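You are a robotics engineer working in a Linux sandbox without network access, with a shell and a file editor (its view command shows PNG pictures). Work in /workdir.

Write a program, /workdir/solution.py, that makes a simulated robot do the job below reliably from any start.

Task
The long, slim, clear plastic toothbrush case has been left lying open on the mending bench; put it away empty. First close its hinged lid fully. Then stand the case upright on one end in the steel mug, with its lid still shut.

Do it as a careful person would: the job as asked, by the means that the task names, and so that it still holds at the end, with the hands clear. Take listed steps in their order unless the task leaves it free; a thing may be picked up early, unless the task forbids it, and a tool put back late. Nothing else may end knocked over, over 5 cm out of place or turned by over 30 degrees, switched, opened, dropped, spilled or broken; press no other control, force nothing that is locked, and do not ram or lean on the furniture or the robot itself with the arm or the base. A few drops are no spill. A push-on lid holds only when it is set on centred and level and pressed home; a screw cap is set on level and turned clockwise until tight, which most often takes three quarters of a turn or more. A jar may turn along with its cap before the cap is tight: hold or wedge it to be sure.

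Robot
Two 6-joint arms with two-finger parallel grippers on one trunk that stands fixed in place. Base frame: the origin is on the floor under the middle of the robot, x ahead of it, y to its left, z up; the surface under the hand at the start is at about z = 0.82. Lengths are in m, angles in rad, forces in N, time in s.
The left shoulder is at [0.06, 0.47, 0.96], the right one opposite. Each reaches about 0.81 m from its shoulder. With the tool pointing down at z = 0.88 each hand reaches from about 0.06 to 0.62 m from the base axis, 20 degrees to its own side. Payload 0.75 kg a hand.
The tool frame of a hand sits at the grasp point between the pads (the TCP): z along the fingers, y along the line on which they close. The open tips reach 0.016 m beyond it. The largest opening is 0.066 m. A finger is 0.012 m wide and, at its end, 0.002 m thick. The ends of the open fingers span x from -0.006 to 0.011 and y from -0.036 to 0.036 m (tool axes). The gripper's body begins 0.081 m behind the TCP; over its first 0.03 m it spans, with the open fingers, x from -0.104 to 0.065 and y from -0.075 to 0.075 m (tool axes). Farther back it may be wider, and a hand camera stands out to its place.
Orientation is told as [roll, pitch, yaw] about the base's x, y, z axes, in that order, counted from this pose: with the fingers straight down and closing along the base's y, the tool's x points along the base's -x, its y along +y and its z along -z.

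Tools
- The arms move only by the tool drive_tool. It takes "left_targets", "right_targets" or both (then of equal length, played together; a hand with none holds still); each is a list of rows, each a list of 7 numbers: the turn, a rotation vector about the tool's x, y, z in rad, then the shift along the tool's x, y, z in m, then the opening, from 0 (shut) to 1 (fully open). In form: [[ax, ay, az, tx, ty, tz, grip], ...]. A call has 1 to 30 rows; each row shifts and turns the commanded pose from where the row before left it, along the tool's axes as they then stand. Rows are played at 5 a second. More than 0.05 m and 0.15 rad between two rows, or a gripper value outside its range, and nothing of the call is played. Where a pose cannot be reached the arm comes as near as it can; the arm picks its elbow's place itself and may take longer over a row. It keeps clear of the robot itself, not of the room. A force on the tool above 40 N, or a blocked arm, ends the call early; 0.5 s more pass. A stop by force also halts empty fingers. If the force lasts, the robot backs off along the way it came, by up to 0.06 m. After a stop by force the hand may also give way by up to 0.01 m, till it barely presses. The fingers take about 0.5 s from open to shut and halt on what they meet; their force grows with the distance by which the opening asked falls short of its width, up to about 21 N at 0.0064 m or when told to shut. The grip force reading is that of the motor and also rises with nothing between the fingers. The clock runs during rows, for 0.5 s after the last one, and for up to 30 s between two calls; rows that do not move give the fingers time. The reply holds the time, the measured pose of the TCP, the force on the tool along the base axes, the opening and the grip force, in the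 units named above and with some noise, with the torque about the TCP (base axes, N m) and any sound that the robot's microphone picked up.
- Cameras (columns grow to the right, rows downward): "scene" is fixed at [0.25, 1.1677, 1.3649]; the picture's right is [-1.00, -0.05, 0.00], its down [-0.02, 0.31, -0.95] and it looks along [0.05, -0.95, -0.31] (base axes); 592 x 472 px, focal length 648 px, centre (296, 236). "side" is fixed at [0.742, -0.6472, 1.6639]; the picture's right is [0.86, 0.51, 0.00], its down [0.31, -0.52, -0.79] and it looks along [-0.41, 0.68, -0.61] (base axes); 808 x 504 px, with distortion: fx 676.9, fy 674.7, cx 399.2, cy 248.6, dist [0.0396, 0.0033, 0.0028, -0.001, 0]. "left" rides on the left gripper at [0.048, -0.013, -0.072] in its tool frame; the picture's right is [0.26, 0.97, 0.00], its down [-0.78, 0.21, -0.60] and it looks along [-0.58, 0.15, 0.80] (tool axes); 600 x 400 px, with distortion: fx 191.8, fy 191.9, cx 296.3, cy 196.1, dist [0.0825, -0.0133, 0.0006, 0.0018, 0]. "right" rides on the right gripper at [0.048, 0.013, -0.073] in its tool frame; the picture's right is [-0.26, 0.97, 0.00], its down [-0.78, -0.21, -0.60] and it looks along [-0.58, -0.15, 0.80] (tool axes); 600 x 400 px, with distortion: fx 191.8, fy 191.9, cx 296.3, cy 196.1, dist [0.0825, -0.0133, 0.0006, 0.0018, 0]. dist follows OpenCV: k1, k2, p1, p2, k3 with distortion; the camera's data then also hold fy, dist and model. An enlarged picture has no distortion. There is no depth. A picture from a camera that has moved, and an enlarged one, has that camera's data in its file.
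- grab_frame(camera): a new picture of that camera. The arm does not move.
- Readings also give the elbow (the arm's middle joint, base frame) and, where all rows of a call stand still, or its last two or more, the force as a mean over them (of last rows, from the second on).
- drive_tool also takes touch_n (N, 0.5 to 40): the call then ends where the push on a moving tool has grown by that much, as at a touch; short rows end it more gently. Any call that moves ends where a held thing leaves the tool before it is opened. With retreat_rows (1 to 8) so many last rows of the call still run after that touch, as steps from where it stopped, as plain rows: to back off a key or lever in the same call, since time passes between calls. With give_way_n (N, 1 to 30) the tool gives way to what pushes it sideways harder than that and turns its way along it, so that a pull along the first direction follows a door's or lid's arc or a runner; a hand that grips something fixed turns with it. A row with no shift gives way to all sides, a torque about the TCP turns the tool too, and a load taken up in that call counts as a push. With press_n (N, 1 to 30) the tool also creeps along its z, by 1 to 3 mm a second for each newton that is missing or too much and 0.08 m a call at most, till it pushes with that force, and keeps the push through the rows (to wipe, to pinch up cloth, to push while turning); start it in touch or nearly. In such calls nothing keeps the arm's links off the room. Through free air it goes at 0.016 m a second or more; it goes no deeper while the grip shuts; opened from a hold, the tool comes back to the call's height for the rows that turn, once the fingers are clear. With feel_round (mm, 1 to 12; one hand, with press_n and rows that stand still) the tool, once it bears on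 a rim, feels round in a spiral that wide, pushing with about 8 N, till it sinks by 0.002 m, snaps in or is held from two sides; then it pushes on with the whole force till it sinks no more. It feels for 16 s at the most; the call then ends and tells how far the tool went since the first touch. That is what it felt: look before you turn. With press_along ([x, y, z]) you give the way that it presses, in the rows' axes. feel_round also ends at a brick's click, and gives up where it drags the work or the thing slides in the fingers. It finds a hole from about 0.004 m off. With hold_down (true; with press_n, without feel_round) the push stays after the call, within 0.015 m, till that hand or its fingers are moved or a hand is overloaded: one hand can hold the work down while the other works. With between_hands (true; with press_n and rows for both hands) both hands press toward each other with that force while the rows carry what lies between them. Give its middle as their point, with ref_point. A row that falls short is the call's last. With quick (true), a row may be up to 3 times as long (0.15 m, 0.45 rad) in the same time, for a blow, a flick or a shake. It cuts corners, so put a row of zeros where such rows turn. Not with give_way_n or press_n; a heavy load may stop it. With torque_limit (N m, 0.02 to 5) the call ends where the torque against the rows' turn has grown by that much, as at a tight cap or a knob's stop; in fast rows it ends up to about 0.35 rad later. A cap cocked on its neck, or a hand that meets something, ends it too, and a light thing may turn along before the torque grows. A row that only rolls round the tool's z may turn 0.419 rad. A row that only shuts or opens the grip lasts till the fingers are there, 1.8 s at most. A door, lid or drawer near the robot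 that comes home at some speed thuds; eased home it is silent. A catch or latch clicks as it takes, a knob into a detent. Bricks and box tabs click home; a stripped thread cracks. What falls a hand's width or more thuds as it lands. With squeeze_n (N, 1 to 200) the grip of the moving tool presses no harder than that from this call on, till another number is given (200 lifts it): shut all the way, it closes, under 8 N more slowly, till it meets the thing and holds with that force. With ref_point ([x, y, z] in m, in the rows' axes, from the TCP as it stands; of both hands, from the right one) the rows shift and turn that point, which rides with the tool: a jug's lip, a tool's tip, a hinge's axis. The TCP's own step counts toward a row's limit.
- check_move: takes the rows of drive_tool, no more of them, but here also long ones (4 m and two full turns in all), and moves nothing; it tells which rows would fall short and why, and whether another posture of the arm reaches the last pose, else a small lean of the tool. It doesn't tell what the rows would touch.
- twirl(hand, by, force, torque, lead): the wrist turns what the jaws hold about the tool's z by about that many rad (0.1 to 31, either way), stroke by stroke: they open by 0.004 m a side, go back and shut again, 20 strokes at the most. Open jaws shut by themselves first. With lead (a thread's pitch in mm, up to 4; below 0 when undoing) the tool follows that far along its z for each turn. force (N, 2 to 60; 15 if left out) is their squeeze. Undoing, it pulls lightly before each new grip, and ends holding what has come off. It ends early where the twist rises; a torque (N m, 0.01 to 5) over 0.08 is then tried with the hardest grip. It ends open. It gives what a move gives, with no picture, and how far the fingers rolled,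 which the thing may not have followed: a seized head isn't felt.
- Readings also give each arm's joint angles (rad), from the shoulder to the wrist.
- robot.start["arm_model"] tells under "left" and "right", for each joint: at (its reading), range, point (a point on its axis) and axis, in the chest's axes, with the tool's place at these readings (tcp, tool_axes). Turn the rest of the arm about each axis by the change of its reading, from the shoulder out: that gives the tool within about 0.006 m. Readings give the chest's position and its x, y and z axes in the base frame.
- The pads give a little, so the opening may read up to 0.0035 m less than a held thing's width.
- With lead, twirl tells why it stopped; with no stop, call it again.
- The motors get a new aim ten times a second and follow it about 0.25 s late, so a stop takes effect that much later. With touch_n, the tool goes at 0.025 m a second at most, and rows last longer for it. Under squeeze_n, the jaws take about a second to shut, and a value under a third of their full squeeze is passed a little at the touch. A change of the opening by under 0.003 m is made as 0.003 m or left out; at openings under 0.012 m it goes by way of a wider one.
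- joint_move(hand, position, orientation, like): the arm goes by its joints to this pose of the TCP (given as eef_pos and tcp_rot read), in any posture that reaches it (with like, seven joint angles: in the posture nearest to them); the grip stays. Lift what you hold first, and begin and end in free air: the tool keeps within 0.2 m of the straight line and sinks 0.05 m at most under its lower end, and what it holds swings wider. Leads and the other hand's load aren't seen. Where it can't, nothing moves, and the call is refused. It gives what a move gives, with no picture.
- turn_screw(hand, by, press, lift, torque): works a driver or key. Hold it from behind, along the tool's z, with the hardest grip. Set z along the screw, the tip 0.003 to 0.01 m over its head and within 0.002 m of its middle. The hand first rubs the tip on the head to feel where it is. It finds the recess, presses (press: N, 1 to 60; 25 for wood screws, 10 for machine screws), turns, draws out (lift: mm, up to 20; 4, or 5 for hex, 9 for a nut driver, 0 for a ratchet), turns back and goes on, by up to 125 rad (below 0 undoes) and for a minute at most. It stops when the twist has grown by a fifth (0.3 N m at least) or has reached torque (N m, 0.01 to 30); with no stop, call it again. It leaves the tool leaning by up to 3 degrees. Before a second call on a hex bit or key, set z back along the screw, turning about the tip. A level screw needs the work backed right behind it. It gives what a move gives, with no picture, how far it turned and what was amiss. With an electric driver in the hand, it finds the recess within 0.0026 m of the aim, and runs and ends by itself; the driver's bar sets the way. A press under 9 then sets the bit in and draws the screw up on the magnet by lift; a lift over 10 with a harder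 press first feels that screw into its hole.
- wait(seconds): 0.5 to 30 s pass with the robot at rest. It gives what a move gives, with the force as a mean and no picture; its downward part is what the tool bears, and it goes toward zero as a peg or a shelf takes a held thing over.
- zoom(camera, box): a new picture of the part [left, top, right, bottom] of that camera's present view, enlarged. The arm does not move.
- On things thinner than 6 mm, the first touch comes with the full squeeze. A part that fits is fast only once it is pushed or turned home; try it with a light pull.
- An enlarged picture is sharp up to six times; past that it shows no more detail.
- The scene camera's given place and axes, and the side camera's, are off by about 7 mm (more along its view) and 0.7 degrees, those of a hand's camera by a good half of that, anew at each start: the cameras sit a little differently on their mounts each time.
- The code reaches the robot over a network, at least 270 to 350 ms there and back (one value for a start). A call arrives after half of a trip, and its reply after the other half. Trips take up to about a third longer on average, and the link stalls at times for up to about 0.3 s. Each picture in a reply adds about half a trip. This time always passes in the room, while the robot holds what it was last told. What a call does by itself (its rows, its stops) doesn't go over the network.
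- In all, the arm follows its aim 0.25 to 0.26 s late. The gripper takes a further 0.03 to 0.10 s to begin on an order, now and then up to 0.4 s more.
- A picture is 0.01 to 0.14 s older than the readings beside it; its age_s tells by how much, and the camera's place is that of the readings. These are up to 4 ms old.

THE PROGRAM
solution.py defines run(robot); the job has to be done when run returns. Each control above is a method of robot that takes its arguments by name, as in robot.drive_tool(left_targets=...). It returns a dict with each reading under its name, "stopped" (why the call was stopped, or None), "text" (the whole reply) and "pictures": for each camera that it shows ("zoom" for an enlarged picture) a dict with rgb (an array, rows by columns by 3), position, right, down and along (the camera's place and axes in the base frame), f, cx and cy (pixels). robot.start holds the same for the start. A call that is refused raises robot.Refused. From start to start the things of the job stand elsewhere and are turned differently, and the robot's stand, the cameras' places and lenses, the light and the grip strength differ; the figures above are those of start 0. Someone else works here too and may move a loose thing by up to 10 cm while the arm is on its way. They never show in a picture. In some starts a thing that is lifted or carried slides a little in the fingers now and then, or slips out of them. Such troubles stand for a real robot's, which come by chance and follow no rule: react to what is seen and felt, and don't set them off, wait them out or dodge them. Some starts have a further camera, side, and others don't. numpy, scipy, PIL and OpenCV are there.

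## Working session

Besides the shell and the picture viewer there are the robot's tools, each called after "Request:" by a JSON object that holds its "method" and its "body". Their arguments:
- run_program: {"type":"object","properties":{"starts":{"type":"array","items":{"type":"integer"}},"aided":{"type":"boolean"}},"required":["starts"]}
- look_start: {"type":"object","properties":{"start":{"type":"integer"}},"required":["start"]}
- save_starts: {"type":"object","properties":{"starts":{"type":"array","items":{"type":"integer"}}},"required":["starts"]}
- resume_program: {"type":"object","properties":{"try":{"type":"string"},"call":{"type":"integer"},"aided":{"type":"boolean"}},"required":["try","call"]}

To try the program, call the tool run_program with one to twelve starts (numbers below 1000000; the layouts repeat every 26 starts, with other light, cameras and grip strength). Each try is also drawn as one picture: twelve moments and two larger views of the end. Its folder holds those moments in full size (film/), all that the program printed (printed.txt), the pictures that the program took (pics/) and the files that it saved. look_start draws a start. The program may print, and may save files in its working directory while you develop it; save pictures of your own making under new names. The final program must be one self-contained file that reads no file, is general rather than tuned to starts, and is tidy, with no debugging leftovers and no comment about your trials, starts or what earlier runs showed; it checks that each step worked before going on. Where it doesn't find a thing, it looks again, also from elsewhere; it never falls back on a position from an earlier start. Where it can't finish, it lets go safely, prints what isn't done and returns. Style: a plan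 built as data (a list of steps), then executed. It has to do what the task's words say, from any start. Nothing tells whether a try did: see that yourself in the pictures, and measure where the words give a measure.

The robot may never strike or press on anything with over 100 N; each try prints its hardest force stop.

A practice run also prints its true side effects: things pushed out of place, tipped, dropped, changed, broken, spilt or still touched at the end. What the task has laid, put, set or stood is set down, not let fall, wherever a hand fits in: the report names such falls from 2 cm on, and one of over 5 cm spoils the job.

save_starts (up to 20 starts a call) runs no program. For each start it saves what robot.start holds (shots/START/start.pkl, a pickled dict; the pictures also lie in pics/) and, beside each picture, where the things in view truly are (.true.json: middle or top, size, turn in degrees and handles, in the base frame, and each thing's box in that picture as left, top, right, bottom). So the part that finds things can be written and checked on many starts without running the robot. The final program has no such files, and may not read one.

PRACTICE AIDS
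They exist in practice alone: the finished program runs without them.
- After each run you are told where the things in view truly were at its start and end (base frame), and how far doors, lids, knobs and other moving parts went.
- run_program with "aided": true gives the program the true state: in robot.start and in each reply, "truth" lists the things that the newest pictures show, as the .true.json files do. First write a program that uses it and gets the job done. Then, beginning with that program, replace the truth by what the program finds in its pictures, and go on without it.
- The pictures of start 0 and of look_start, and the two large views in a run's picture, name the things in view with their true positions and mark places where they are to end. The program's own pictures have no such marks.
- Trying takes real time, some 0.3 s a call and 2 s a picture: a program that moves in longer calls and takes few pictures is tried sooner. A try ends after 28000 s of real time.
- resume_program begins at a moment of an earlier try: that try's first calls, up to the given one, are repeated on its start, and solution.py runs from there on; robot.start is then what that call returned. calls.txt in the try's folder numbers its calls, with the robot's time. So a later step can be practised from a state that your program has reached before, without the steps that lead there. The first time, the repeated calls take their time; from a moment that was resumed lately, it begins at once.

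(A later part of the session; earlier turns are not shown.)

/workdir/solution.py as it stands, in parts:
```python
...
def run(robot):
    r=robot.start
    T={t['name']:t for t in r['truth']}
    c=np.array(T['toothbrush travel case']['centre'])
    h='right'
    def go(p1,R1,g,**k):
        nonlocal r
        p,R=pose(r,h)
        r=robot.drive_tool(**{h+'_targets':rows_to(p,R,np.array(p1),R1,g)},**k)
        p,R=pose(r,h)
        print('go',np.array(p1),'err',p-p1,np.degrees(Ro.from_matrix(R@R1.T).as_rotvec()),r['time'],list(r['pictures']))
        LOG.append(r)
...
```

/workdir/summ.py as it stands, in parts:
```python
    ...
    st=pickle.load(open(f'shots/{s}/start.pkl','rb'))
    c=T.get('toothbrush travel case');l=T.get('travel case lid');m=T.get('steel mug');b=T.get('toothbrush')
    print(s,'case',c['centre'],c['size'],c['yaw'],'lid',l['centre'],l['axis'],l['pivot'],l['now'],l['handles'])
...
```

View /workdir/v/a.png

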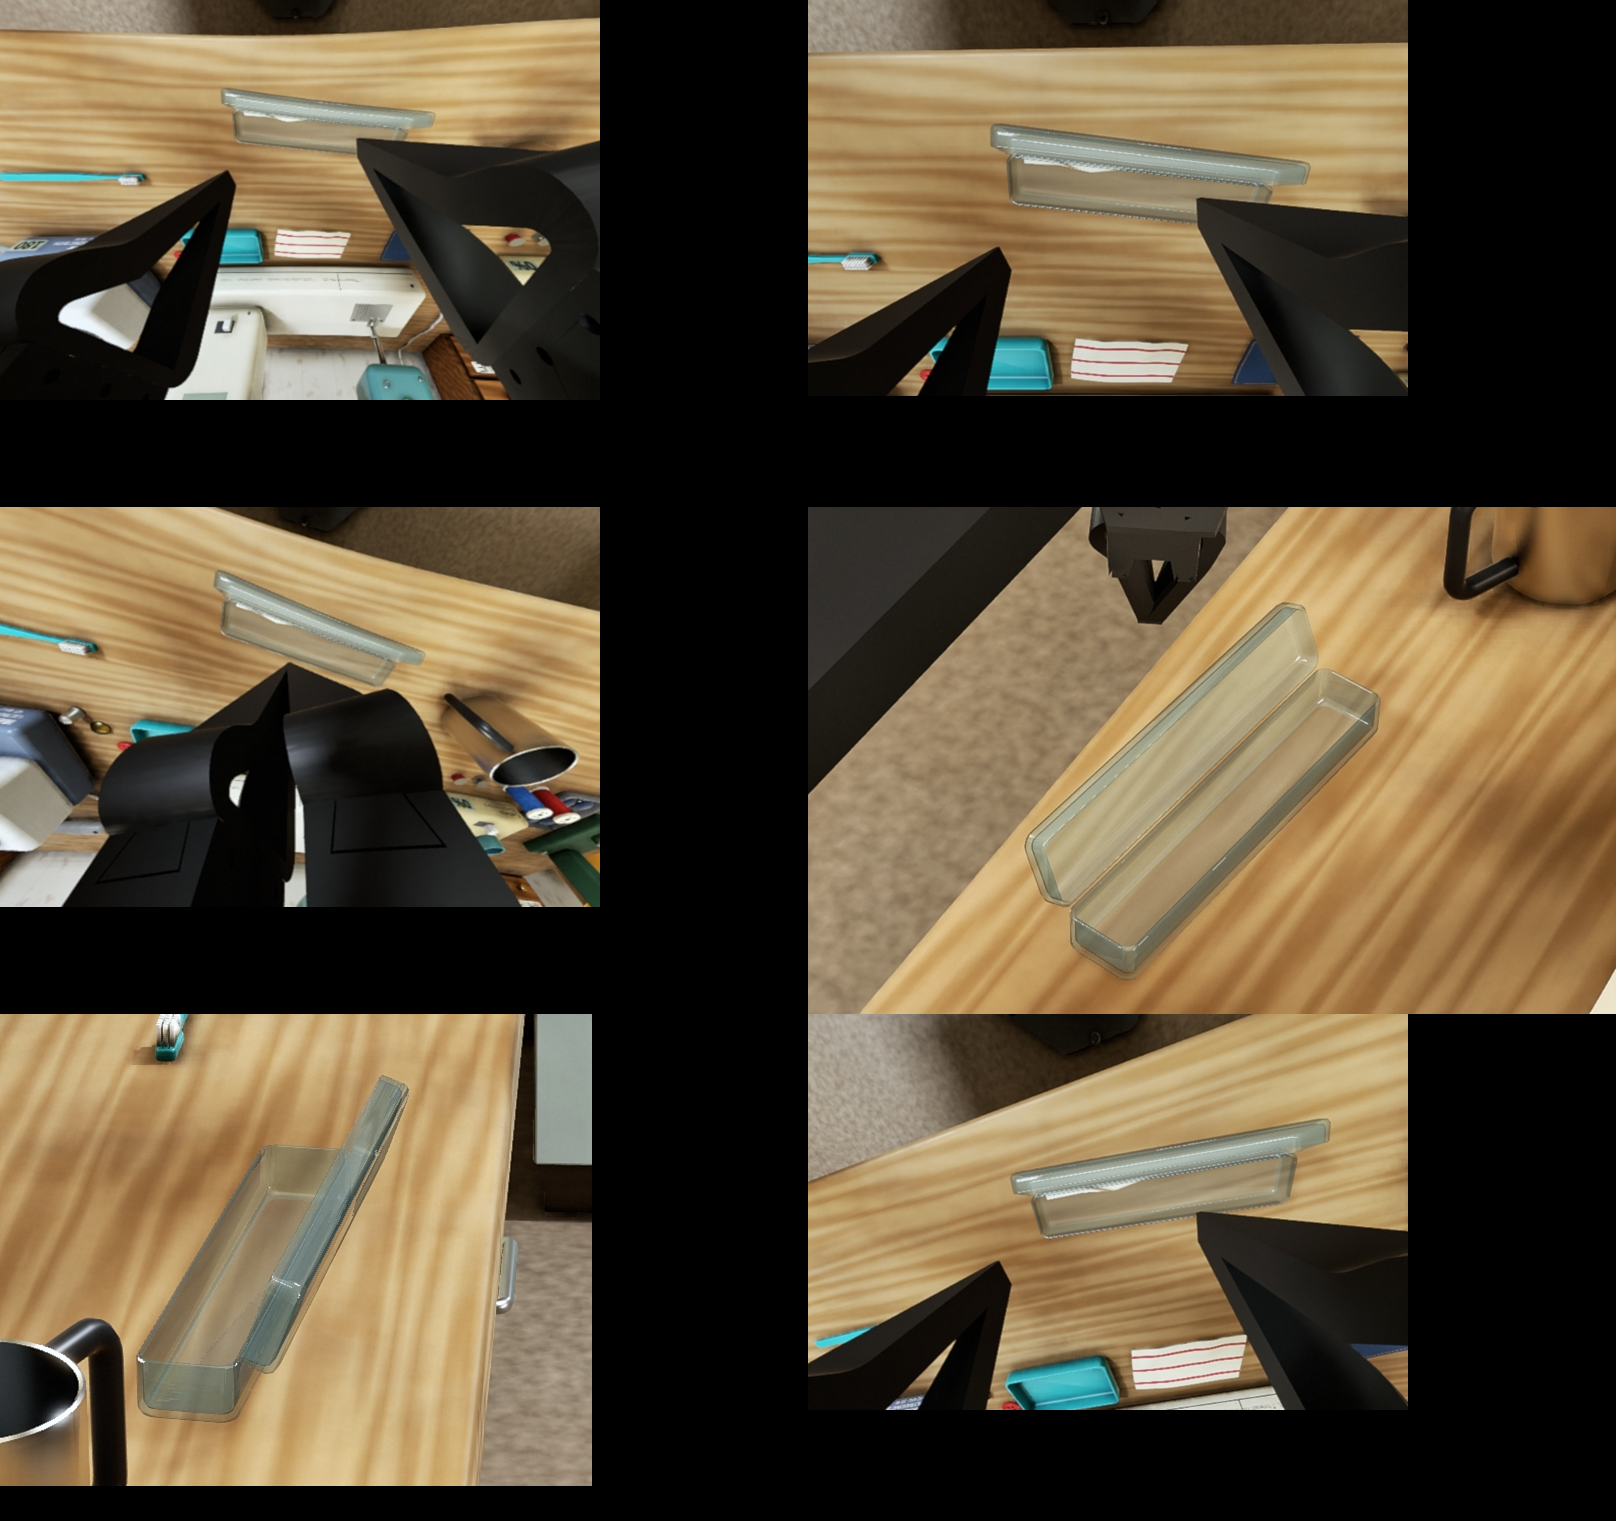

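```bash
cd /workdir; cat > camerr.py <<'E'
import json,glob,pickle,os,numpy as np,cv2
from scipy.spatial.transform import Rotation as Ro
from scipy.optimize import least_squares
np.set_printoptions(precision=1,suppress=True,linewidth=200)
R0=np.diag([-1.,1,-1])
def proj(p,X,C=None,R=None):
    C=np.array(p['position']) if C is None else C
    R=np.array([p['right'],p['down'],p['along']]) if R is None else R
    Y=(X-C)@R.T
    x,y=Y[:,0]/Y[:,2],Y[:,1]/Y[:,2]
    if p.get('dist') is not None:
        k1,k2,p1,p2,k3=p['dist']; r2=x*x+y*y; k=1+k1*r2+k2*r2*r2
        x,y=x*k+2*p1*x*y+p2*(r2+2*x*x),y*k+p1*(r2+2*y*y)+2*p2*x*y
    return np.c_[p['f']*x+p['cx'],p.get('fy',p['f'])*y+p['cy']]
def corners(t):
    a=np.radians(t['yaw']);s=np.array(t['size'])/2
    S=np.array([[i,j,k] for i in(-1,1) for j in(-1,1) for k in(-1,1)])*s
    return S@Ro.from_euler('z',a).as_matrix().T+t['centre']
def fit(p,things):
    H,W=p['rgb'].shape[:2]
    R=np.array([p['right'],p['down'],p['along']]);C=np.array(p['position'])
    th=[t for t in things if 'box' in t and t['box'][0]>0 and t['box'][1]>0 and t['box'][2]<W-1 and t['box'][3]<H-1]
    def res(v):
        Rv=R@Ro.from_rotvec(v[:3]).as_matrix().T;out=[]
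        for t in th:
            b=np.array(t['box'],float)
            if 'size' in t and t.get('tilt',0)==0:
                u=proj(p,corners(t),C+v[3:],Rv); out+=list(np.r_[u.min(0),u.max(0)]-b)
            elif 'corners' in t:
                u=proj(p,np.array(t['corners']),C+v[3:],Rv); out+=list(0.5*(np.r_[u.min(0),u.max(0)]-b))
            elif b[2]-b[0]<25:
                u=proj(p,np.array([t['centre']]),C+v[3:],Rv)[0]; out+=list(u-(b[:2]+b[2:])/2)
        return np.r_[out,v[3:]*30]
    s=least_squares(res,np.zeros(6),loss='soft_l1')
    return s.x,np.median(abs(s.fun)),len(th)
if __name__=='__main__':
  for s in range(0,24):
    st=pickle.load(open(f'shots/{s}/start.pkl','rb'))
    for h in ['left','right']:
        p=st['pictures'][h]
        v,e,n=fit(p,json.load(open(f'shots/{s}/pics/000_{h}.true.json'))['things'])
        q1=st[h+'_joint angles'][0]*(1 if h=='right' else -1)
        A=Ro.from_euler('z',-q1)
        tcp=np.array(st[h+'_eef_pos']);C=np.array(p['position'])
        d=C+v[3:]+Ro.from_rotvec(v[:3]).apply(tcp-C)-tcp
        print(s,h[0],'rot(rad,tan,z)',np.degrees(A.apply(v[:3])),'cam',1000*A.apply(v[3:]),'tcp',1000*A.apply(d),round(e,2),n)
E
python3 camerr.py
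```

```text
0 l rot(rad,tan,z) [-2.5  0.2  3.8] cam [ 5.1 -0.3  7.8] tcp [ 1.9 -2.1  5.8] 0.38 8
0 r rot(rad,tan,z) [ 0.6  2.8 -2.2] cam [12.1 -7.  12.2] tcp [ 6.6 -6.5 11.3] 0.75 8
1 l rot(rad,tan,z) [ 2.2  2.2 -1.1] cam [ 4.7 13.5 -0.7] tcp [ 2.7 15.8  0.2] 0.49 9
1 r rot(rad,tan,z) [ 3.1 -1.5  2.6] cam [-4.8 -4.4 15. ] tcp [-0.7  0.3 12.9] 0.35 8
2 l rot(rad,tan,z) [-2.5  2.6  0.1] cam [ 8.9 16.7 21. ] tcp [ 5.3 13.5 18.4] 0.69 7
2 r rot(rad,tan,z) [12.3  3.6  0.1] cam [ 10.3 -52.3  91.1] tcp [  5.4 -35.4  81.9] 1.59 8
3 l rot(rad,tan,z) [-2.8  1.2  0.4] cam [-0.3  2.6  5. ] tcp [-2.2 -0.9  2.4] 0.73 11
3 r rot(rad,tan,z) [ 2.8  1.2 -1.2] cam [ 5.9 -7.1 27.9] tcp [ 3.4 -3.6 25.4] 0.64 9
4 l rot(rad,tan,z) [-1.8  0.5  1. ] cam [ 7.4 20.8 20.7] tcp [ 6.  18.7 19.1] 0.65 10
4 r rot(rad,tan,z) [ 2.   0.7 -3.3] cam [8.7 5.7 9.4] tcp [5.2 7.1 7.6] 0.82 10
5 l rot(rad,tan,z) [ 2.9  2.9 -1.3] cam [ 3.7 -1.6 11.1] tcp [ 1.   1.4 11.9] 0.52 12
5 r rot(rad,tan,z) [1.4 1.6 2.7] cam [ 2.6 -6.4 -0.8] tcp [ 2.8 -4.1 -2.3] 0.39 10
6 l rot(rad,tan,z) [-8.3  1.8 -2.7] cam [ 0.7 68.  70.8] tcp [ 0.3 56.3 64.3] 0.9 7
6 r rot(rad,tan,z) [7.1 6.4 0.2] cam [ 14.  -20.5  38.4] tcp [  5.5 -11.   32.2] 0.74 6
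7 l rot(rad,tan,z) [-0.4  1.5  2.6] cam [ 17.  -15.2  16.6] tcp [ 13.  -14.8  15.8] 0.68 5
7 r rot(rad,tan,z) [15.1  3.7 -0.8] cam [ 21.1 -88.4  83. ] tcp [ 15.4 -67.8  72.4] 1.78 8
8 l rot(rad,tan,z) [ 1.8 -0.1  0. ] cam [-4.6 -0.9 13.8] tcp [-4.5  1.4 14.4] 1.03 9
8 r rot(rad,tan,z) [-12.2   2.6  -4.4] cam [27.8 82.5 -3.8] tcp [21.5 64.8  3.3] 1.36 6
9 l rot(rad,tan,z) [-4.2  1.2 -0.1] cam [ 1.   3.4 15.6] tcp [-0.4 -2.1 12.1] 0.47 7
9 r rot(rad,tan,z) [2.2 0.4 2.2] cam [  8.  -12.7  16.4] tcp [ 8.9 -8.7 14.8] 0.79 9
10 l rot(rad,tan,z) [-5.4  7.6  8. ] cam [57.6 24.7 52.4] tcp [41.1 18.  47.7] 1.57 7
10 r rot(rad,tan,z) [1.  3.6 0.5] cam [ 6.9 -7.4 11.3] tcp [ 2.7 -5.9  9. ] 0.66 12
11 l rot(rad,tan,z) [-0.1  0.1  1.5] cam [ 0.2 14.6 26.5] tcp [-0.3 15.8 26.3] 0.58 4
11 r rot(rad,tan,z) [ 1.3 -1.5  1.4] cam [-12.3  -5.3  -4. ] tcp [-10.   -2.5  -3.1] 0.95 7
12 l rot(rad,tan,z) [2.3 2.2 4. ] cam [ 28.6 -13.1   5.6] tcp [22.8 -8.2  6.2] 0.75 11
12 r rot(rad,tan,z) [ 0.9  2.3 -0.1] cam [-0.7 -6.  10.9] tcp [-3.7 -4.8  9.8] 0.7 9
13 l rot(rad,tan,z) [-0.2  2.6 -2.2] cam [ 3.8 10.3  4.3] tcp [0.8 8.2 2.2] 0.83 8
13 r rot(rad,tan,z) [-1.6  2.6  0.4] cam [10.5  4.9  7.9] tcp [7.3 3.1 6.6] 0.77 6
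14 l rot(rad,tan,z) [-1.9  2.1 -6.9] cam [-14.   30.1   4. ] tcp [-11.   26.2   2. ] 0.9 10
14 r rot(rad,tan,z) [ 0.5 -1.3 -1.4] cam [-1.4  6.6  1.1] tcp [-0.7  6.5  1.6] 0.76 13
15 l rot(rad,tan,z) [ 0.9  2.  -1.3] cam [ 8.1  4.8 22.5] tcp [ 5.9  4.9 21.2] 0.97 13
15 r rot(rad,tan,z) [2.1 0.8 1.9] cam [0. 0. 0.] tcp [-0.6  4.2 -1.1] 0.0 1
16 l rot(rad,tan,z) [ 1.3  2.7 -3.9] cam [-2.8  6.8  1.4] tcp [-3.   7.2  1.5] 0.39 6
16 r rot(rad,tan,z) [-0.9  4.8  4.9] cam [ -1.4 -15.2  19.5] tcp [ -3.4 -15.3  19.3] 0.68 5
17 l rot(rad,tan,z) [-0.2  2.6  2.7] cam [15.8  0.6 19.6] tcp [10.3  0.9 19. ] 0.64 7
17 r rot(rad,tan,z) [ 3.2 -0.1 -1.4] cam [ -5.8 -21.4  19. ] tcp [ -6.7 -17.4  16.4] 0.72 8
18 l rot(rad,tan,z) [ 1.2  1.8 -2.4] cam [ 6.9 15.5  5.5] tcp [ 6.7 16.5  6.2] 0.51 7
18 r rot(rad,tan,z) [9.9 1.9 0.4] cam [  4.7 -52.5  74.3] tcp [  2.4 -39.1  66.6] 0.89 10
19 l rot(rad,tan,z) [2.3 2.5 0.4] cam [ 5.7 14.3 -6.9] tcp [ 2.1 17.3 -5.4] 0.6 8
19 r rot(rad,tan,z) [4.9 2.1 1.9] cam [-2.6 -9.2  5.5] tcp [-4.  -2.4  1.3] 0.88 8
20 l rot(rad,tan,z) [-8.7 -3.3 -5.9] cam [-41.6  58.6  38.8] tcp [-32.9  45.2  33.4] 1.16 4
20 r rot(rad,tan,z) [5.1 4.3 0.7] cam [ 13.4 -49.1  47.5] tcp [  8.2 -42.1  42.4] 1.35 5
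21 l rot(rad,tan,z) [ 2.7 -2.  -1.1] cam [-18.7  -3.4   9.2] tcp [-16.   -1.1  11.6] 0.91 9
21 r rot(rad,tan,z) [-10.9  45.7 -13.6] cam [337.5  78.7  -9.6] tcp [267.7  63.8  -3.8] 1.13 4
22 l rot(rad,tan,z) [ 2.5 -2.3 -4.8] cam [-8.4 -4.6 -7.5] tcp [-1.5 -2.6 -4.9] 0.72 10
22 r rot(rad,tan,z) [ 2.7 -0.9 -2.8] cam [4.7 7.  5.2] tcp [3.9 9.1 3.8] 1.0 12
23 l rot(rad,tan,z) [-1.4 -0.5 -1.6] cam [-6.  11.6 14.4] tcp [-4.1  9.5 13.4] 2.45 7
23 r rot(rad,tan,z) [ 8.8  5.  -1.1] cam [ 12.8 -46.7  52.5] tcp [  5.3 -34.9  45.3] 1.05 7
```

```bash
cd /workdir; mkdir -p src; cat > src/kin.py <<'E'
import numpy as np, pickle
from scipy.spatial.transform import Rotation as Ro
np.set_printoptions(precision=4,suppress=True,linewidth=200)
TOOL_DOWN = np.diag([-1.0, 1.0, -1.0])
UP = np.array([0.0, 0.0, 1.0])

def turn(v): return Ro.from_rotvec(v).as_matrix()
def rx(a): return turn([a,0,0])
def ry(a): return turn([0,a,0])
def rz(a): return turn([0,0,a])
def unit(v): return np.asarray(v,float)/np.linalg.norm(v)
def wrap(a): return (a+np.pi)%(2*np.pi)-np.pi

class Kin:
    LINK=np.array([[0.,0,1],[0,1,0],[-1,0,0]])
    def __init__(self,model,chest):
        P=np.array(model['point'])+chest; q=model['at']
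        self.side=np.sign(model['axis'][0][2])
        self.S=P[1]; self.range=np.array(model['range'])
        rad=rz(self.side*q[0])[:,0]
        up,fore=P[3]-P[1],P[5]-P[3]
        self.a,self.b=np.linalg.norm(up),np.linalg.norm(fore)
        self.L=np.linalg.norm(np.array(model['tcp'])+chest-P[5])
        self.a0=np.arctan2(up[2],up@rad)+q[1]
        self.b0=np.arctan2(fore[2],fore@rad)+q[1]+q[3]
    def fk(self,q):
        A=rz(self.side*q[0]); al=self.a0-q[1]; be=self.b0-q[1]-q[3]
        E=self.S+self.a*A@[np.cos(al),0,np.sin(al)]
        F=A@ry(-be); W=E+self.b*F[:,0]
        R=F@rx(self.side*q[4])@ry(q[5])@rx(self.side*q[6])@self.LINK
        return W+self.L*R[:,2],R,E,W
    def ik(self,p,R):
        d=p-self.L*R[:,2]-self.S; D=np.linalg.norm(d)
        if D>=self.a+self.b or D<0.1: return []
        yaw=np.arctan2(d[1],d[0]); el=np.arcsin(d[2]/D)
        al=el+np.arccos((self.a**2+D*D-self.b**2)/(2*self.a*D))
        be=el-np.arccos((self.b**2+D*D-self.a**2)/(2*self.b*D))
        q2=self.a0-al; q4=self.b0-q2-be
        M=(rz(yaw)@ry(-be)).T@R@self.LINK.T
        q6=np.arccos(np.clip(M[0,0],-1,1)); q5=np.arctan2(M[1,0],-M[2,0]); q7=np.arctan2(M[0,1],M[0,2])
        out=[]
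        for a,b,c in((q5,q6,q7),(q5+np.pi,-q6,q7+np.pi)):
            q=np.array([self.side*yaw,q2,0,q4,wrap(self.side*a),b,wrap(self.side*c)])
            if np.all(q>=self.range[:,0]) and np.all(q<=self.range[:,1]): out.append(q)
        return out
E
cat > t.py <<'E'
exec(open('src/kin.py').read())
for s in [0,5,8,13]:
    st=pickle.load(open(f'shots/{s}/start.pkl','rb'))
    for h in['left','right']:
        k=Kin(st['arm_model'][h],np.array(st['chest position']))
        q=np.array(st[h+'_joint angles'])
        p,R,E,W=k.fk(q)
        print(k.a,k.b,k.L,k.a0,k.b0,p-st[h+'_eef_pos'],Ro.from_matrix(R@TOOL_DOWN).as_euler('xyz')-st[h+'_tcp_rot'],k.ik(p,R)[0]-q)
        # compare with product of exponentials
        m=st['arm_model'][h];q=np.array([.3,.5,0,1.,.7,-.6,2.]);p=np.array(m['tcp']);R=np.array(m['tool_axes']).T
        for i in range(6,-1,-1):
            T=turn(np.array(m['axis'][i])*(q[i]-m['at'][i]));p=T@(p-m['point'][i])+m['point'][i];R=T@R
        a,b,_,_=k.fk(q);print('   ',a-p-st['chest position'],abs(b-R).max(),k.ik(a,b))
E
python3 t.py
```

```text
0.305881153391313 0.3000086832076698 0.199710014771418 1.3746927230275294 1.5705801231116736 [-0.0002 -0.0004  0.0001] [-0.0025  0.0007 -0.002 ] [ 0.  0.  0.  0.  0. -0.  0.]
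    [-0.0001 -0.      0.0001] 0.0009167471873850475 [array([ 0.3   ,  0.5   ,  0.    ,  1.    , -2.4416,  0.6   , -1.1416]), array([ 0.3,  0.5,  0. ,  1. ,  0.7, -0.6,  2. ])]
0.3058379309372858 0.29997709912591664 0.19981801720565637 1.3747844939363425 1.57084528397663 [-0.0002  0.0006 -0.0006] [0.0002 0.0012 0.001 ] [ 0.  0.  0. -0.  0.  0.  0.]
    [-0.0001  0.0001  0.0001] 0.0008390082197121118 [array([ 0.3   ,  0.5   ,  0.    ,  1.    , -2.4416,  0.6   , -1.1416]), array([ 0.3,  0.5,  0. ,  1. ,  0.7, -0.6,  2. ])]
0.3058448953309504 0.30001168310584175 0.19970986455355677 1.3749374246505663 1.5708351772261415 [ 0.     -0.0004  0.0004] [-0.0005  0.0011 -0.002 ] [ 0.  0.  0. -0.  0.  0.  0.]
    [-0.     -0.0001  0.    ] 0.0007873457443859366 [array([ 0.3   ,  0.5   ,  0.    ,  1.    , -2.4416,  0.6   , -1.1416]), array([ 0.3,  0.5,  0. ,  1. ,  0.7, -0.6,  2. ])]
0.3058152383384451 0.2999896498214563 0.19971747544969617 1.3746868875886704 1.570795217995407 [ 0.0001 -0.0005 -0.0001] [-0.0007  0.0019 -0.    ] [ 0. -0.  0.  0.  0. -0.  0.]
    [-0. -0.  0.] 0.0008695113499880835 [array([ 0.3   ,  0.5   ,  0.    ,  1.    , -2.4416,  0.6   , -1.1416]), array([ 0.3,  0.5,  0. ,  1. ,  0.7, -0.6,  2. ])]
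0.3058613247862503 0.3000822720521823 0.19971041535182885 1.3749707184935824 1.5707396133611642 [ 0.      0.0001 -0.0003] [ 0.001   0.0035 -0.0008] [ 0. -0.  0.  0.  0.  0. -0.]
    [-0.     -0.0001  0.    ] 0.0009186195299292765 [array([ 0.3   ,  0.5   ,  0.    ,  1.    , -2.4416,  0.6   , -1.1416]), array([ 0.3,  0.5,  0. ,  1. ,  0.7, -0.6,  2. ])]
0.30586148825898307 0.30005556152152885 0.19980843325545616 1.3749952546920363 1.5709840186162851 [ 0.0001 -0.0004 -0.    ] [-0.0005  0.0007 -0.0002] [ 0.  0.  0.  0.  0. -0. -0.]
    [-0.      0.0001  0.0001] 0.000908166813043565 [array([ 0.3   ,  0.5   ,  0.    ,  1.    , -2.4416,  0.6   , -1.1416]), array([ 0.3,  0.5,  0. ,  1. ,  0.7, -0.6,  2. ])]
0.30586366243802154 0.2999722820528591 0.1997133445716635 1.3747800938654822 1.5706330649992797 [-0.0001  0.0003 -0.0004] [-0.0001  0.0006  0.0004] [-0.  0.  0. -0.  0.  0. -0.]
    [-0.0001  0.      0.0001] 0.0008050798550799376 [array([ 0.3   ,  0.5   ,  0.    ,  1.    , -2.4416,  0.6   , -1.1416]), array([ 0.3,  0.5,  0. ,  1. ,  0.7, -0.6,  2. ])]
0.30585967370675077 0.30004201372474487 0.19971024009799798 1.374919031999754 1.570639067466019 [-0.      0.0004  0.0004] [ 0.0018 -0.0022  0.0014] [-0. -0.  0.  0. -0.  0. -0.]
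    [-0.      0.0002  0.0001] 0.0006071654132674409 [array([ 0.3   ,  0.5   ,  0.    ,  1.    , -2.4416,  0.6   , -1.1416]), array([ 0.3,  0.5,  0. ,  1. ,  0.7, -0.6,  2. ])]
```

```bash
cd /workdir; cat > src/dev.py <<'E'

class Dev:
    def __init__(s,robot):
        s.robot=robot; s.r=robot.start; s.log=[]
        s.k={h:Kin(robot.start['arm_model'][h],np.array(robot.start['chest position'])) for h in('left','right')} if 'arm_model' in robot.start else None
        s.T={}; s.upd(s.r)
    def upd(s,r):
        for t in r.get('truth',[]): s.T[t['name']]=t
    def pose(s,h):
        return np.array(s.r[h+'_eef_pos']),Ro.from_euler('xyz',s.r[h+'_tcp_rot']).as_matrix()@TOOL_DOWN
    def rep(s,h,tag,p1=None,R1=None):
        p,R=s.pose(h);r=s.r;s.upd(r)
        c=s.T['toothbrush travel case'];l=s.T['travel case lid']
        extra=[x for x in r['text'].split('\n') if ':' not in x or not x.startswith(('left','right','time','chest')) or 'reach' in x]
        print(tag,'t',r['time'],'p',p,'err',None if p1 is None else (1000*(p-p1)).round(1),None if p1 is None else np.degrees(Ro.from_matrix(R@R1.T).as_rotvec()).round(1),'F',r[h+'_contact_force'],'w',r[h+'_grip_width'],r[h+'_finger_force'],'| case',c['centre'],c.get('yaw'),c.get('tilt'),'lid',l['now'],r['stopped'],extra)
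    def line(s,h,p1,R1,g,step=0.02,rs=0.1,tag='line',**k):
        p,R=s.pose(h);p1=np.array(p1)
        rv=Ro.from_matrix(R.T@R1).as_rotvec()
        n=int(min(30,max(1,np.ceil(np.linalg.norm(p1-p)/step),np.ceil(np.linalg.norm(rv)/rs))))
        rows=[[float(x) for x in [*(rv/n),*((R@turn(rv*i/n)).T@(p1-p)/n),g]] for i in range(n)]
        s.r=s.robot.drive_tool(**{h+'_targets':rows},**k); s.rep(h,tag,p1,R1)
    def joint(s,h,p1,R1,which=None):
        q0=np.array(s.r[h+'_joint angles']); qs=s.k[h].ik(np.array(p1),R1)
        q=min(qs,key=lambda q:abs(q-q0).sum()) if which is None else which
        s.r=s.robot.joint_move(hand=h,position=[float(x) for x in p1],orientation=[float(x) for x in Ro.from_matrix(R1@TOOL_DOWN).as_euler('xyz')],like=[float(x) for x in q])
        s.rep(h,'joint',np.array(p1),R1); print('   q',q,s.r[h+'_joint angles'])
    def pic(s,cam,box=None):
        q=s.robot.zoom(camera=cam,box=box) if box else s.robot.grab_frame(camera=cam)
        s.upd(q); s.log.append((cam,box,q,s.r)); return q
    def zoomat(s,cam,X,half):
        p=s.robot.start['pictures'][cam];Y=np.array([p['right'],p['down'],p['along']])@(np.array(X)-p['position'])
        u,v,w=p['f']*Y[0]/Y[2]+p['cx'],p['f']*Y[1]/Y[2]+p['cy'],p['f']*half/Y[2]
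        H,W=p['rgb'].shape[:2]
        return s.pic(cam,[int(max(0,u-w)),int(max(0,v-w*.75)),int(min(W,u+w)),int(min(H,v+w*.75))])
    def save(s): pickle.dump(s.log,open('log.pkl','wb'))
E
cat > src/e1.py <<'E'
def run(robot):
    d=Dev(robot);h='right'
    c=d.T['toothbrush travel case'];C=np.array(c['centre']);C[2]=0.82;A=rz(np.radians(c['yaw']))
    W=lambda x,y,z:C+A@[x,y,z]
    R=A@TOOL_DOWN
    d.joint(h,W(0,0.07,0.14),R)
    d.line(h,W(0,0.07,0.14),R,0)
    d.line(h,W(0,0.07,0.058),R,0)
    d.line(h,W(0,0.07,0.058),R,0)
    for y in np.arange(0.055,-0.02,-0.008):
        d.line(h,W(0,y,0.058),R,0,step=0.003)
    d.zoomat('side',W(0,0,0.03),0.15)
    d.line(h,W(0,-0.008,0.07),R,0)
    d.line(h,W(0,-0.008,0.07),R,0)
    for z in np.arange(0.056,0.03,-0.004):
        d.line(h,W(0,-0.008,z),R,0,step=0.002)
    d.zoomat('side',W(0,0,0.03),0.15)
    d.line(h,W(0,-0.008,0.12),R,1)
    d.zoomat('side',W(0,0,0.03),0.15)
    d.pic(h)
    print(d.T['toothbrush travel case'],d.T['travel case lid'])
    d.save()
E
cat src/kin.py src/dev.py src/e1.py > solution.py
```

```text
(no output)
```

Request:
{"method": "run_program", "body": {"starts": [11], "aided": true}}

```text
start 11: the program ran to its end; ended at 41 s after 28 calls; force stops 0; side effects: none; picture: runs/004_start11/film.png
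truly, at the start (base frame, m): travel case lid middle [0.36, -0.266, 0.856], turned to 110.0 degrees (shut 0.0, open 110.0); toothbrush travel case middle [0.392, -0.259, 0.831], turned 103.0 degrees; steel mug middle [0.356, 0.066, 0.864], turned -85.0 degrees; toothbrush middle [0.42, -0.492, 0.828], turned 90.0 degrees; ultrasonic start button middle [0.582, -0.47, 0.873], slid to -0.0 (shut 0.0, open 0.003); thread spool middle [0.575, 0.47, 0.845], turned 90.0 degrees; thread spool middle [0.575, 0.42, 0.845], turned 90.0 degrees; thimble middle [0.563, -0.32, 0.831], turned 90.0 degrees; water jug middle [0.613, -0.601, 0.885], turned -110.0 degrees; ultrasonic bath middle [0.655, -0.42, 0.878], turned -90.0 degrees; cloth-wrapped button blank middle [0.585, 0.532, 0.828], turned 90.0 degrees; brass button middle [0.59, -0.3, 0.824], turned 90.0 degrees; spare bobbin middle [0.572, 0.35, 0.826], turned 90.0 degrees; cloth-wrapped button blank middle [0.585, 0.568, 0.828], turned 90.0 degrees; stitch length dial middle [0.684, -0.175, 1.053], turned to 60.0 degrees (shut 0.0, open 180.0)
truly, at the end (base frame, m): travel case lid middle [0.46, -0.242, 0.856], turned to 109.9 degrees (shut 0.0, open 110.0); toothbrush travel case middle [0.492, -0.235, 0.831], turned 102.0 degrees; steel mug middle [0.356, 0.066, 0.864], turned -85.0 degrees; thimble middle [0.563, -0.32, 0.831], turned 90.0 degrees; brass button middle [0.59, -0.3, 0.824], turned 90.0 degrees; notions tray middle [0.595, -0.18, 0.83], turned -90.0 degrees; toothbrush middle [0.42, -0.492, 0.828], turned 90.0 degrees; coat button middle [0.63, -0.275, 0.822], turned 90.0 degrees; ultrasonic start button middle [0.582, -0.47, 0.873], slid to -0.0 (shut 0.0, open 0.003); sewing machine power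 switch middle [0.687, -0.168, 0.92], slid to 0.0 (shut 0.0, open 0.014); ultrasonic bath middle [0.655, -0.42, 0.878], turned -90.0 degrees; stitch length dial middle [0.684, -0.175, 1.053], turned to 60.0 degrees (shut 0.0, open 180.0); striped hem sample middle [0.603, -0.023, 0.821], its own corners [[0.57, 0.047, 0.822], [0.561, -0.082, 0.822], [0.634, -0.093, 0.821], [0.643, 0.037, 0.821]], 100% lying open; sewing hand wheel middle [0.765, -0.249, 1.035], turned to -0.0 degrees (shut 0.0, open 360.0); water jug middle [0.613, -0.601, 0.885], turned -110.0 degrees; thread spool middle [0.575, 0.47, 0.845], turned 90.0 degrees
truly, parts that move: travel case lid turns from 0 (shut) to 110 (open) degrees: 110 at the start, 109.9 to 110 on the way, 109.9 at the end; ultrasonic start button slides from 0 (shut) to 3 (open) mm: -0 at the start, -0 to -0 on the way, -0 at the end; stitch length dial turns from 0 (shut) to 180 (open) degrees: 60 at the start, 60 to 60 on the way, 60 at the end; sewing machine power switch slides from 0 (shut) to 14 (open) mm: 0 at the start, 0 to 0 on the way, 0 at the end; sewing hand wheel turns from 0 (shut) to 360 (open) degrees: -0 at the start, -0 to -0 on the way, -0 at the end
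19.3 p [ 0.3929 -0.2585  0.8769] err [-0.1  0.3 -1.1] [-0.3  0.1 -0.1] F [-13.3, -6.8, 0.0] w 0.0 19.7 | case [0.438, -0.247, 0.831] 103.0 0 lid 110.0 None []
line t 20.8 p [ 0.4018 -0.2568  0.8788] err [1.  0.2 0.8] [0.  0.  0.4] F [-13.6, -7.9, -0.1] w 0.0 19.4 | case [0.446, -0.245, 0.831] 104.0 0 lid 110.0 None []
line t 22.2 p [ 0.4081 -0.2552  0.8772] err [-0.5 -0.  -0.8] [-0.   0.2  0.2] F [-13.8, -7.9, -0.1] w 0.0 19.6 | case [0.453, -0.243, 0.831] 103.0 0 lid 110.0 None []
line t 23.9 p [ 0.404  -0.2573  0.8784] err [  4.2  -0.1 -11.6] [-0.6  0.9 -0.3] F [14.7, 7.9, -4.8] w 0.0 19.9 | case [0.453, -0.243, 0.831] 103.0 0 lid 110.0 None []
line t 24.9 p [ 0.3981 -0.258   0.8906] err [-1.7 -0.8  0.6] [-0.   0.1  0. ] F [14.4, 8.0, -2.2] w 0.0 19.8 | case [0.453, -0.243, 0.831] 103.0 0 lid 110.0 None []
line t 27.4 p [ 0.4014 -0.256   0.8889] err [ 1.6  1.2 12.9] [ 0.7 -1.2  0. ] F [3.5, 3.4, 5.1] w 0.0 19.8 | case [0.453, -0.243, 0.831] 103.0 0 lid 110.0 None []
line t 30.1 p [ 0.3989 -0.2572  0.8741] err [-0.9  0.   2.1] [ 0.3 -0.2  0. ] F [-0.7, 0.8, 5.6] w 0.0 19.8 | case [0.453, -0.243, 0.831] 103.0 0 lid 110.0 None []
line t 31.8 p [ 0.3992 -0.2572  0.8666] err [-0.6  0.  -1.4] [0.1 0.2 0. ] F [-3.9, -1.1, 4.2] w 0.0 19.6 | case [0.453, -0.243, 0.831] 103.0 0 lid 110.0 None []
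line t 33.1 p [ 0.401  -0.2573  0.8654] err [ 1.2 -0.1  1.4] [ 0.  -0.2 -0. ] F [0.9, 0.4, 5.6] w 0.0 19.8 | case [0.453, -0.243, 0.831] 103.0 0 lid 110.0 None []
line t 34.5 p [ 0.4002 -0.2576  0.8602] err [ 0.4 -0.4  0.2] [ 0.  -0.2 -0. ] F [2.8, 1.2, 6.4] w 0.0 19.5 | case [0.453, -0.243, 0.831] 103.0 0 lid 110.0 None []
line t 36.0 p [ 0.3999 -0.2573  0.8559] err [ 0.1 -0.1 -0.1] [-0.1 -0.   0. ] F [2.7, 0.5, 5.6] w 0.0 19.5 | case [0.455, -0.243, 0.831] 103.0 0 lid 110.0 None []
line t 37.3 p [ 0.4002 -0.2566  0.8523] err [0.4 0.6 0.3] [-0.1  0.1  0. ] F [1.3, 0.5, 5.8] w 0.0 19.5 | case [0.457, -0.242, 0.831] 103.0 0 lid 110.0 None []
line t 39.8 p [ 0.3953 -0.2592  0.9202] err [ -4.5  -2.  -19.8] [-1.3  1.9  0. ] F [-1.8, -0.1, -8.7] w 0.0659 0.0 | case [0.492, -0.235, 0.831] 102.0 0 lid 109.9 None []
{'name': 'toothbrush travel case', 'centre': [0.492, -0.235, 0.831], 'size': [0.194, 0.036, 0.022], 'yaw': 102.0, 'tilt': 0, 'foot_top_z': [0.82, 0.842]} {'name': 'travel case lid', 'centre': [0.46, -0.242, 0.856], 'handles': [[0.456, -0.243, 0.874]], 'moves': 'turns', 'axis': [0.2, -0.98, 0.0], 'pivot': [0.474, -0.239, 0.842], 'now': 109.9, 'shut_open': [0.0, 110.0]}
```

```bash
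cd /workdir; head -16 runs/004_start11/printed.txt | cut -c1-260
```

```text
joint t 1.9 p [ 0.3249 -0.2761  0.9612] err [ 1.1 -1.4  1.2] [-0.1 -0.  -0.6] F [2.0, 1.4, 7.6] w 0.0659 0.0 | case [0.392, -0.259, 0.831] 103.0 0 lid 110.0 None []
   q [ 0.6372 -0.0441  0.      1.9639  0.      1.222  -1.1605] [0.634, -0.045, 0.0, 1.96, -0.002, 1.227, -1.154]
line t 3.5 p [ 0.3228 -0.2743  0.9572] err [-1.   0.4 -2.8] [-0.1  0.1  0.3] F [3.7, 2.1, 6.3] w 0.0 20.1 | case [0.392, -0.259, 0.831] 103.0 0 lid 110.0 None []
line t 5.2 p [ 0.3235 -0.2739  0.8808] err [-0.3  0.8  2.8] [ 0.  -0.1  0.5] F [2.1, 2.0, 6.1] w 0.0 19.5 | case [0.392, -0.259, 0.831] 103.0 0 lid 110.0 None []
line t 6.4 p [ 0.3238 -0.2736  0.8775] err [ 0.   1.1 -0.5] [ 0.  -0.1  0.2] F [1.9, 2.0, 7.0] w 0.0 19.6 | case [0.392, -0.259, 0.831] 103.0 0 lid 110.0 None []
line t 8.2 p [ 0.3342 -0.274   0.874 ] err [-4.2 -2.6 -4. ] [-0.4  0.4 -0.4] F [-11.7, -7.4, -0.2] w 0.0 19.8 | case [0.392, -0.259, 0.831] 103.0 0 lid 110.0 None []
line t 10.1 p [ 0.3452 -0.2707  0.8775] err [-1.  -1.1 -0.5] [0.1 0.2 0.1] F [-11.5, -7.8, -0.5] w 0.0 19.8 | case [0.392, -0.259, 0.831] 103.0 0 lid 110.0 None []
line t 11.8 p [ 0.3546 -0.2669  0.8785] err [0.6 0.9 0.5] [0.3 0.1 0.1] F [-12.6, -8.1, -1.1] w 0.0 19.8 | case [0.4, -0.256, 0.831] 103.0 0 lid 110.0 None []
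line t 13.3 p [ 0.3614 -0.2656  0.8772] err [-0.4  0.4 -0.8] [0. 0. 0.] F [-13.2, -7.1, 0.7] w 0.0 19.1 | case [0.407, -0.255, 0.831] 103.0 0 lid 110.0 None []
line t 14.8 p [ 0.3702 -0.2642  0.8785] err [ 0.6 -0.   0.5] [ 0.  -0.1  0. ] F [-12.8, -6.8, -0.7] w 0.0 19.8 | case [0.415, -0.253, 0.831] 103.0 0 lid 110.0 None []
line t 16.3 p [ 0.3773 -0.2621  0.8782] err [-0.1  0.3  0.2] [0. 0. 0.] F [-12.9, -7.6, 0.8] w 0.0 19.6 | case [0.422, -0.251, 0.831] 103.0 0 lid 110.0 None []
line t 17.8 p [ 0.385  -0.2613  0.8779] err [-0.2 -0.7 -0.1] [-0.   0.1 -0.5] F [-13.7, -7.4, 1.1] w 0.0 19.2 | case [0.43, -0.25, 0.831] 103.0 0 lid 110.0 None []
line t 19.3 p [ 0.3929 -0.2585  0.8769] err [-0.1  0.3 -1.1] [-0.3  0.1 -0.1] F [-13.3, -6.8, 0.0] w 0.0 19.7 | case [0.438, -0.247, 0.831] 103.0 0 lid 110.0 None []
line t 20.8 p [ 0.4018 -0.2568  0.8788] err [1.  0.2 0.8] [0.  0.  0.4] F [-13.6, -7.9, -0.1] w 0.0 19.4 | case [0.446, -0.245, 0.831] 104.0 0 lid 110.0 None []
line t 22.2 p [ 0.4081 -0.2552  0.8772] err [-0.5 -0.  -0.8] [-0.   0.2  0.2] F [-13.8, -7.9, -0.1] w 0.0 19.6 | case [0.453, -0.243, 0.831] 103.0 0 lid 110.0 None []
line t 23.9 p [ 0.404  -0.2573  0.8784] err [  4.2  -0.1 -11.6] [-0.6  0.9 -0.3] F [14.7, 7.9, -4.8] w 0.0 19.9 | case [0.453, -0.243, 0.831] 103.0 0 lid 110.0 None []
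```

View /workdir/runs/004_start11/film.png

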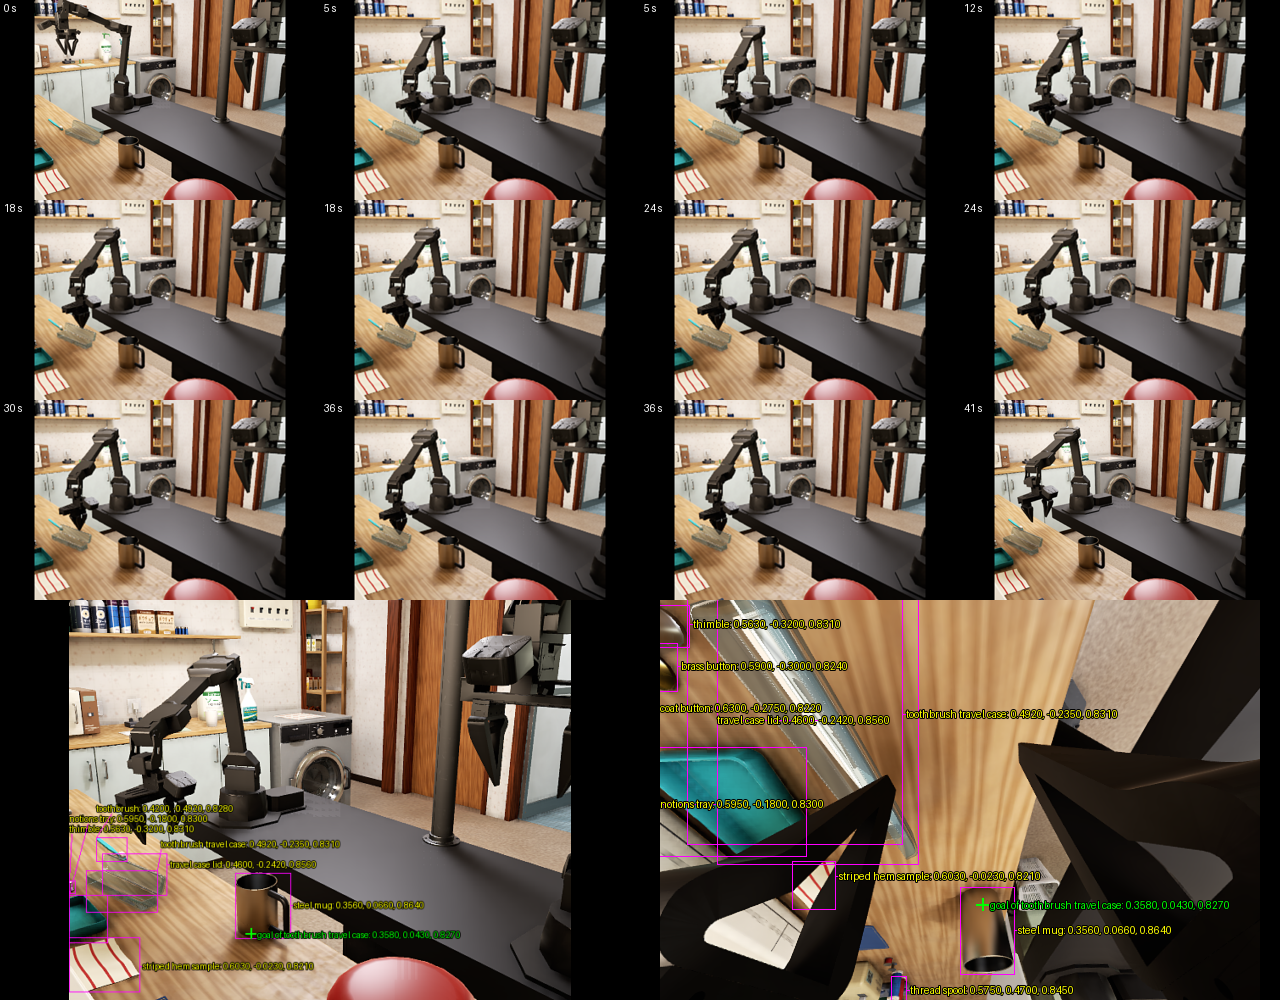

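```bash
cd /workdir; cat > src/e1.py <<'E'
def run(robot):
    d=Dev(robot);h='right'
    c=d.T['toothbrush travel case'];C=np.array(c['centre']);C[2]=0.82;A=rz(np.radians(c['yaw']))
    W=lambda x,y,z:C+A@[x,y,z]
    R=A@TOOL_DOWN
    hinge=W(0,0.018,0.022)
    def lidpose(psi,a=0.034,b=0.0055):
        T=A@rx(np.radians(90-psi))
        return hinge+T@[0,b,a],T@TOOL_DOWN
    p,R=lidpose(110)
    d.joint(h,p-0.06*R[:,2],R)
    d.line(h,p-0.06*R[:,2],R,0.7)
    d.line(h,p,R,0.7)
    d.line(h,p,R,0.7)
    d.zoomat('side',W(0,0,0.03),0.12)
    d.line(h,p,R,0,squeeze_n=200)
    d.zoomat('side',W(0,0,0.03),0.12)
    for psi in range(100,35,-10):
        p,R=lidpose(psi)
        d.line(h,p-[0,0,0.002],R,0,rs=0.05,tag=str(psi))
    d.zoomat('side',W(0,0,0.03),0.12)
    d.line(h,p,R,0.35)
    d.line(h,p-0.05*R[:,2],R,0.35)
    c=d.T['toothbrush travel case'];C=np.array(c['centre']);C[2]=0.82;A=rz(np.radians(c['yaw']))
    R=A@rz(np.pi/2)@TOOL_DOWN
    d.line(h,W(0,0,0.12),R,0)
    d.line(h,W(0,0.002,0.08),R,0)
    d.zoomat('side',W(0,0,0.03),0.12)
    for y,z in [(0.002,0.07),(-0.002,0.065),(-0.006,0.06),(-0.009,0.055),(-0.01,0.051),(-0.01,0.048)]:
        d.line(h,W(0,y,z),R,0,step=0.002)
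    d.zoomat('side',W(0,0,0.03),0.12)
    for i in range(6):
        d.r=robot.drive_tool(right_targets=[[0,0,0,0,0,0.002,0]]*2); d.rep(h,'push')
    d.zoomat('side',W(0,0,0.03),0.12)
    d.line(h,W(0,-0.008,0.14),R,0)
    d.zoomat('side',W(0,0,0.03),0.12)
    d.pic(h)
    print(d.T['toothbrush travel case'],d.T['travel case lid'])
    d.save()
E
cat src/kin.py src/dev.py src/e1.py > solution.py
```

```text
(no output)
```

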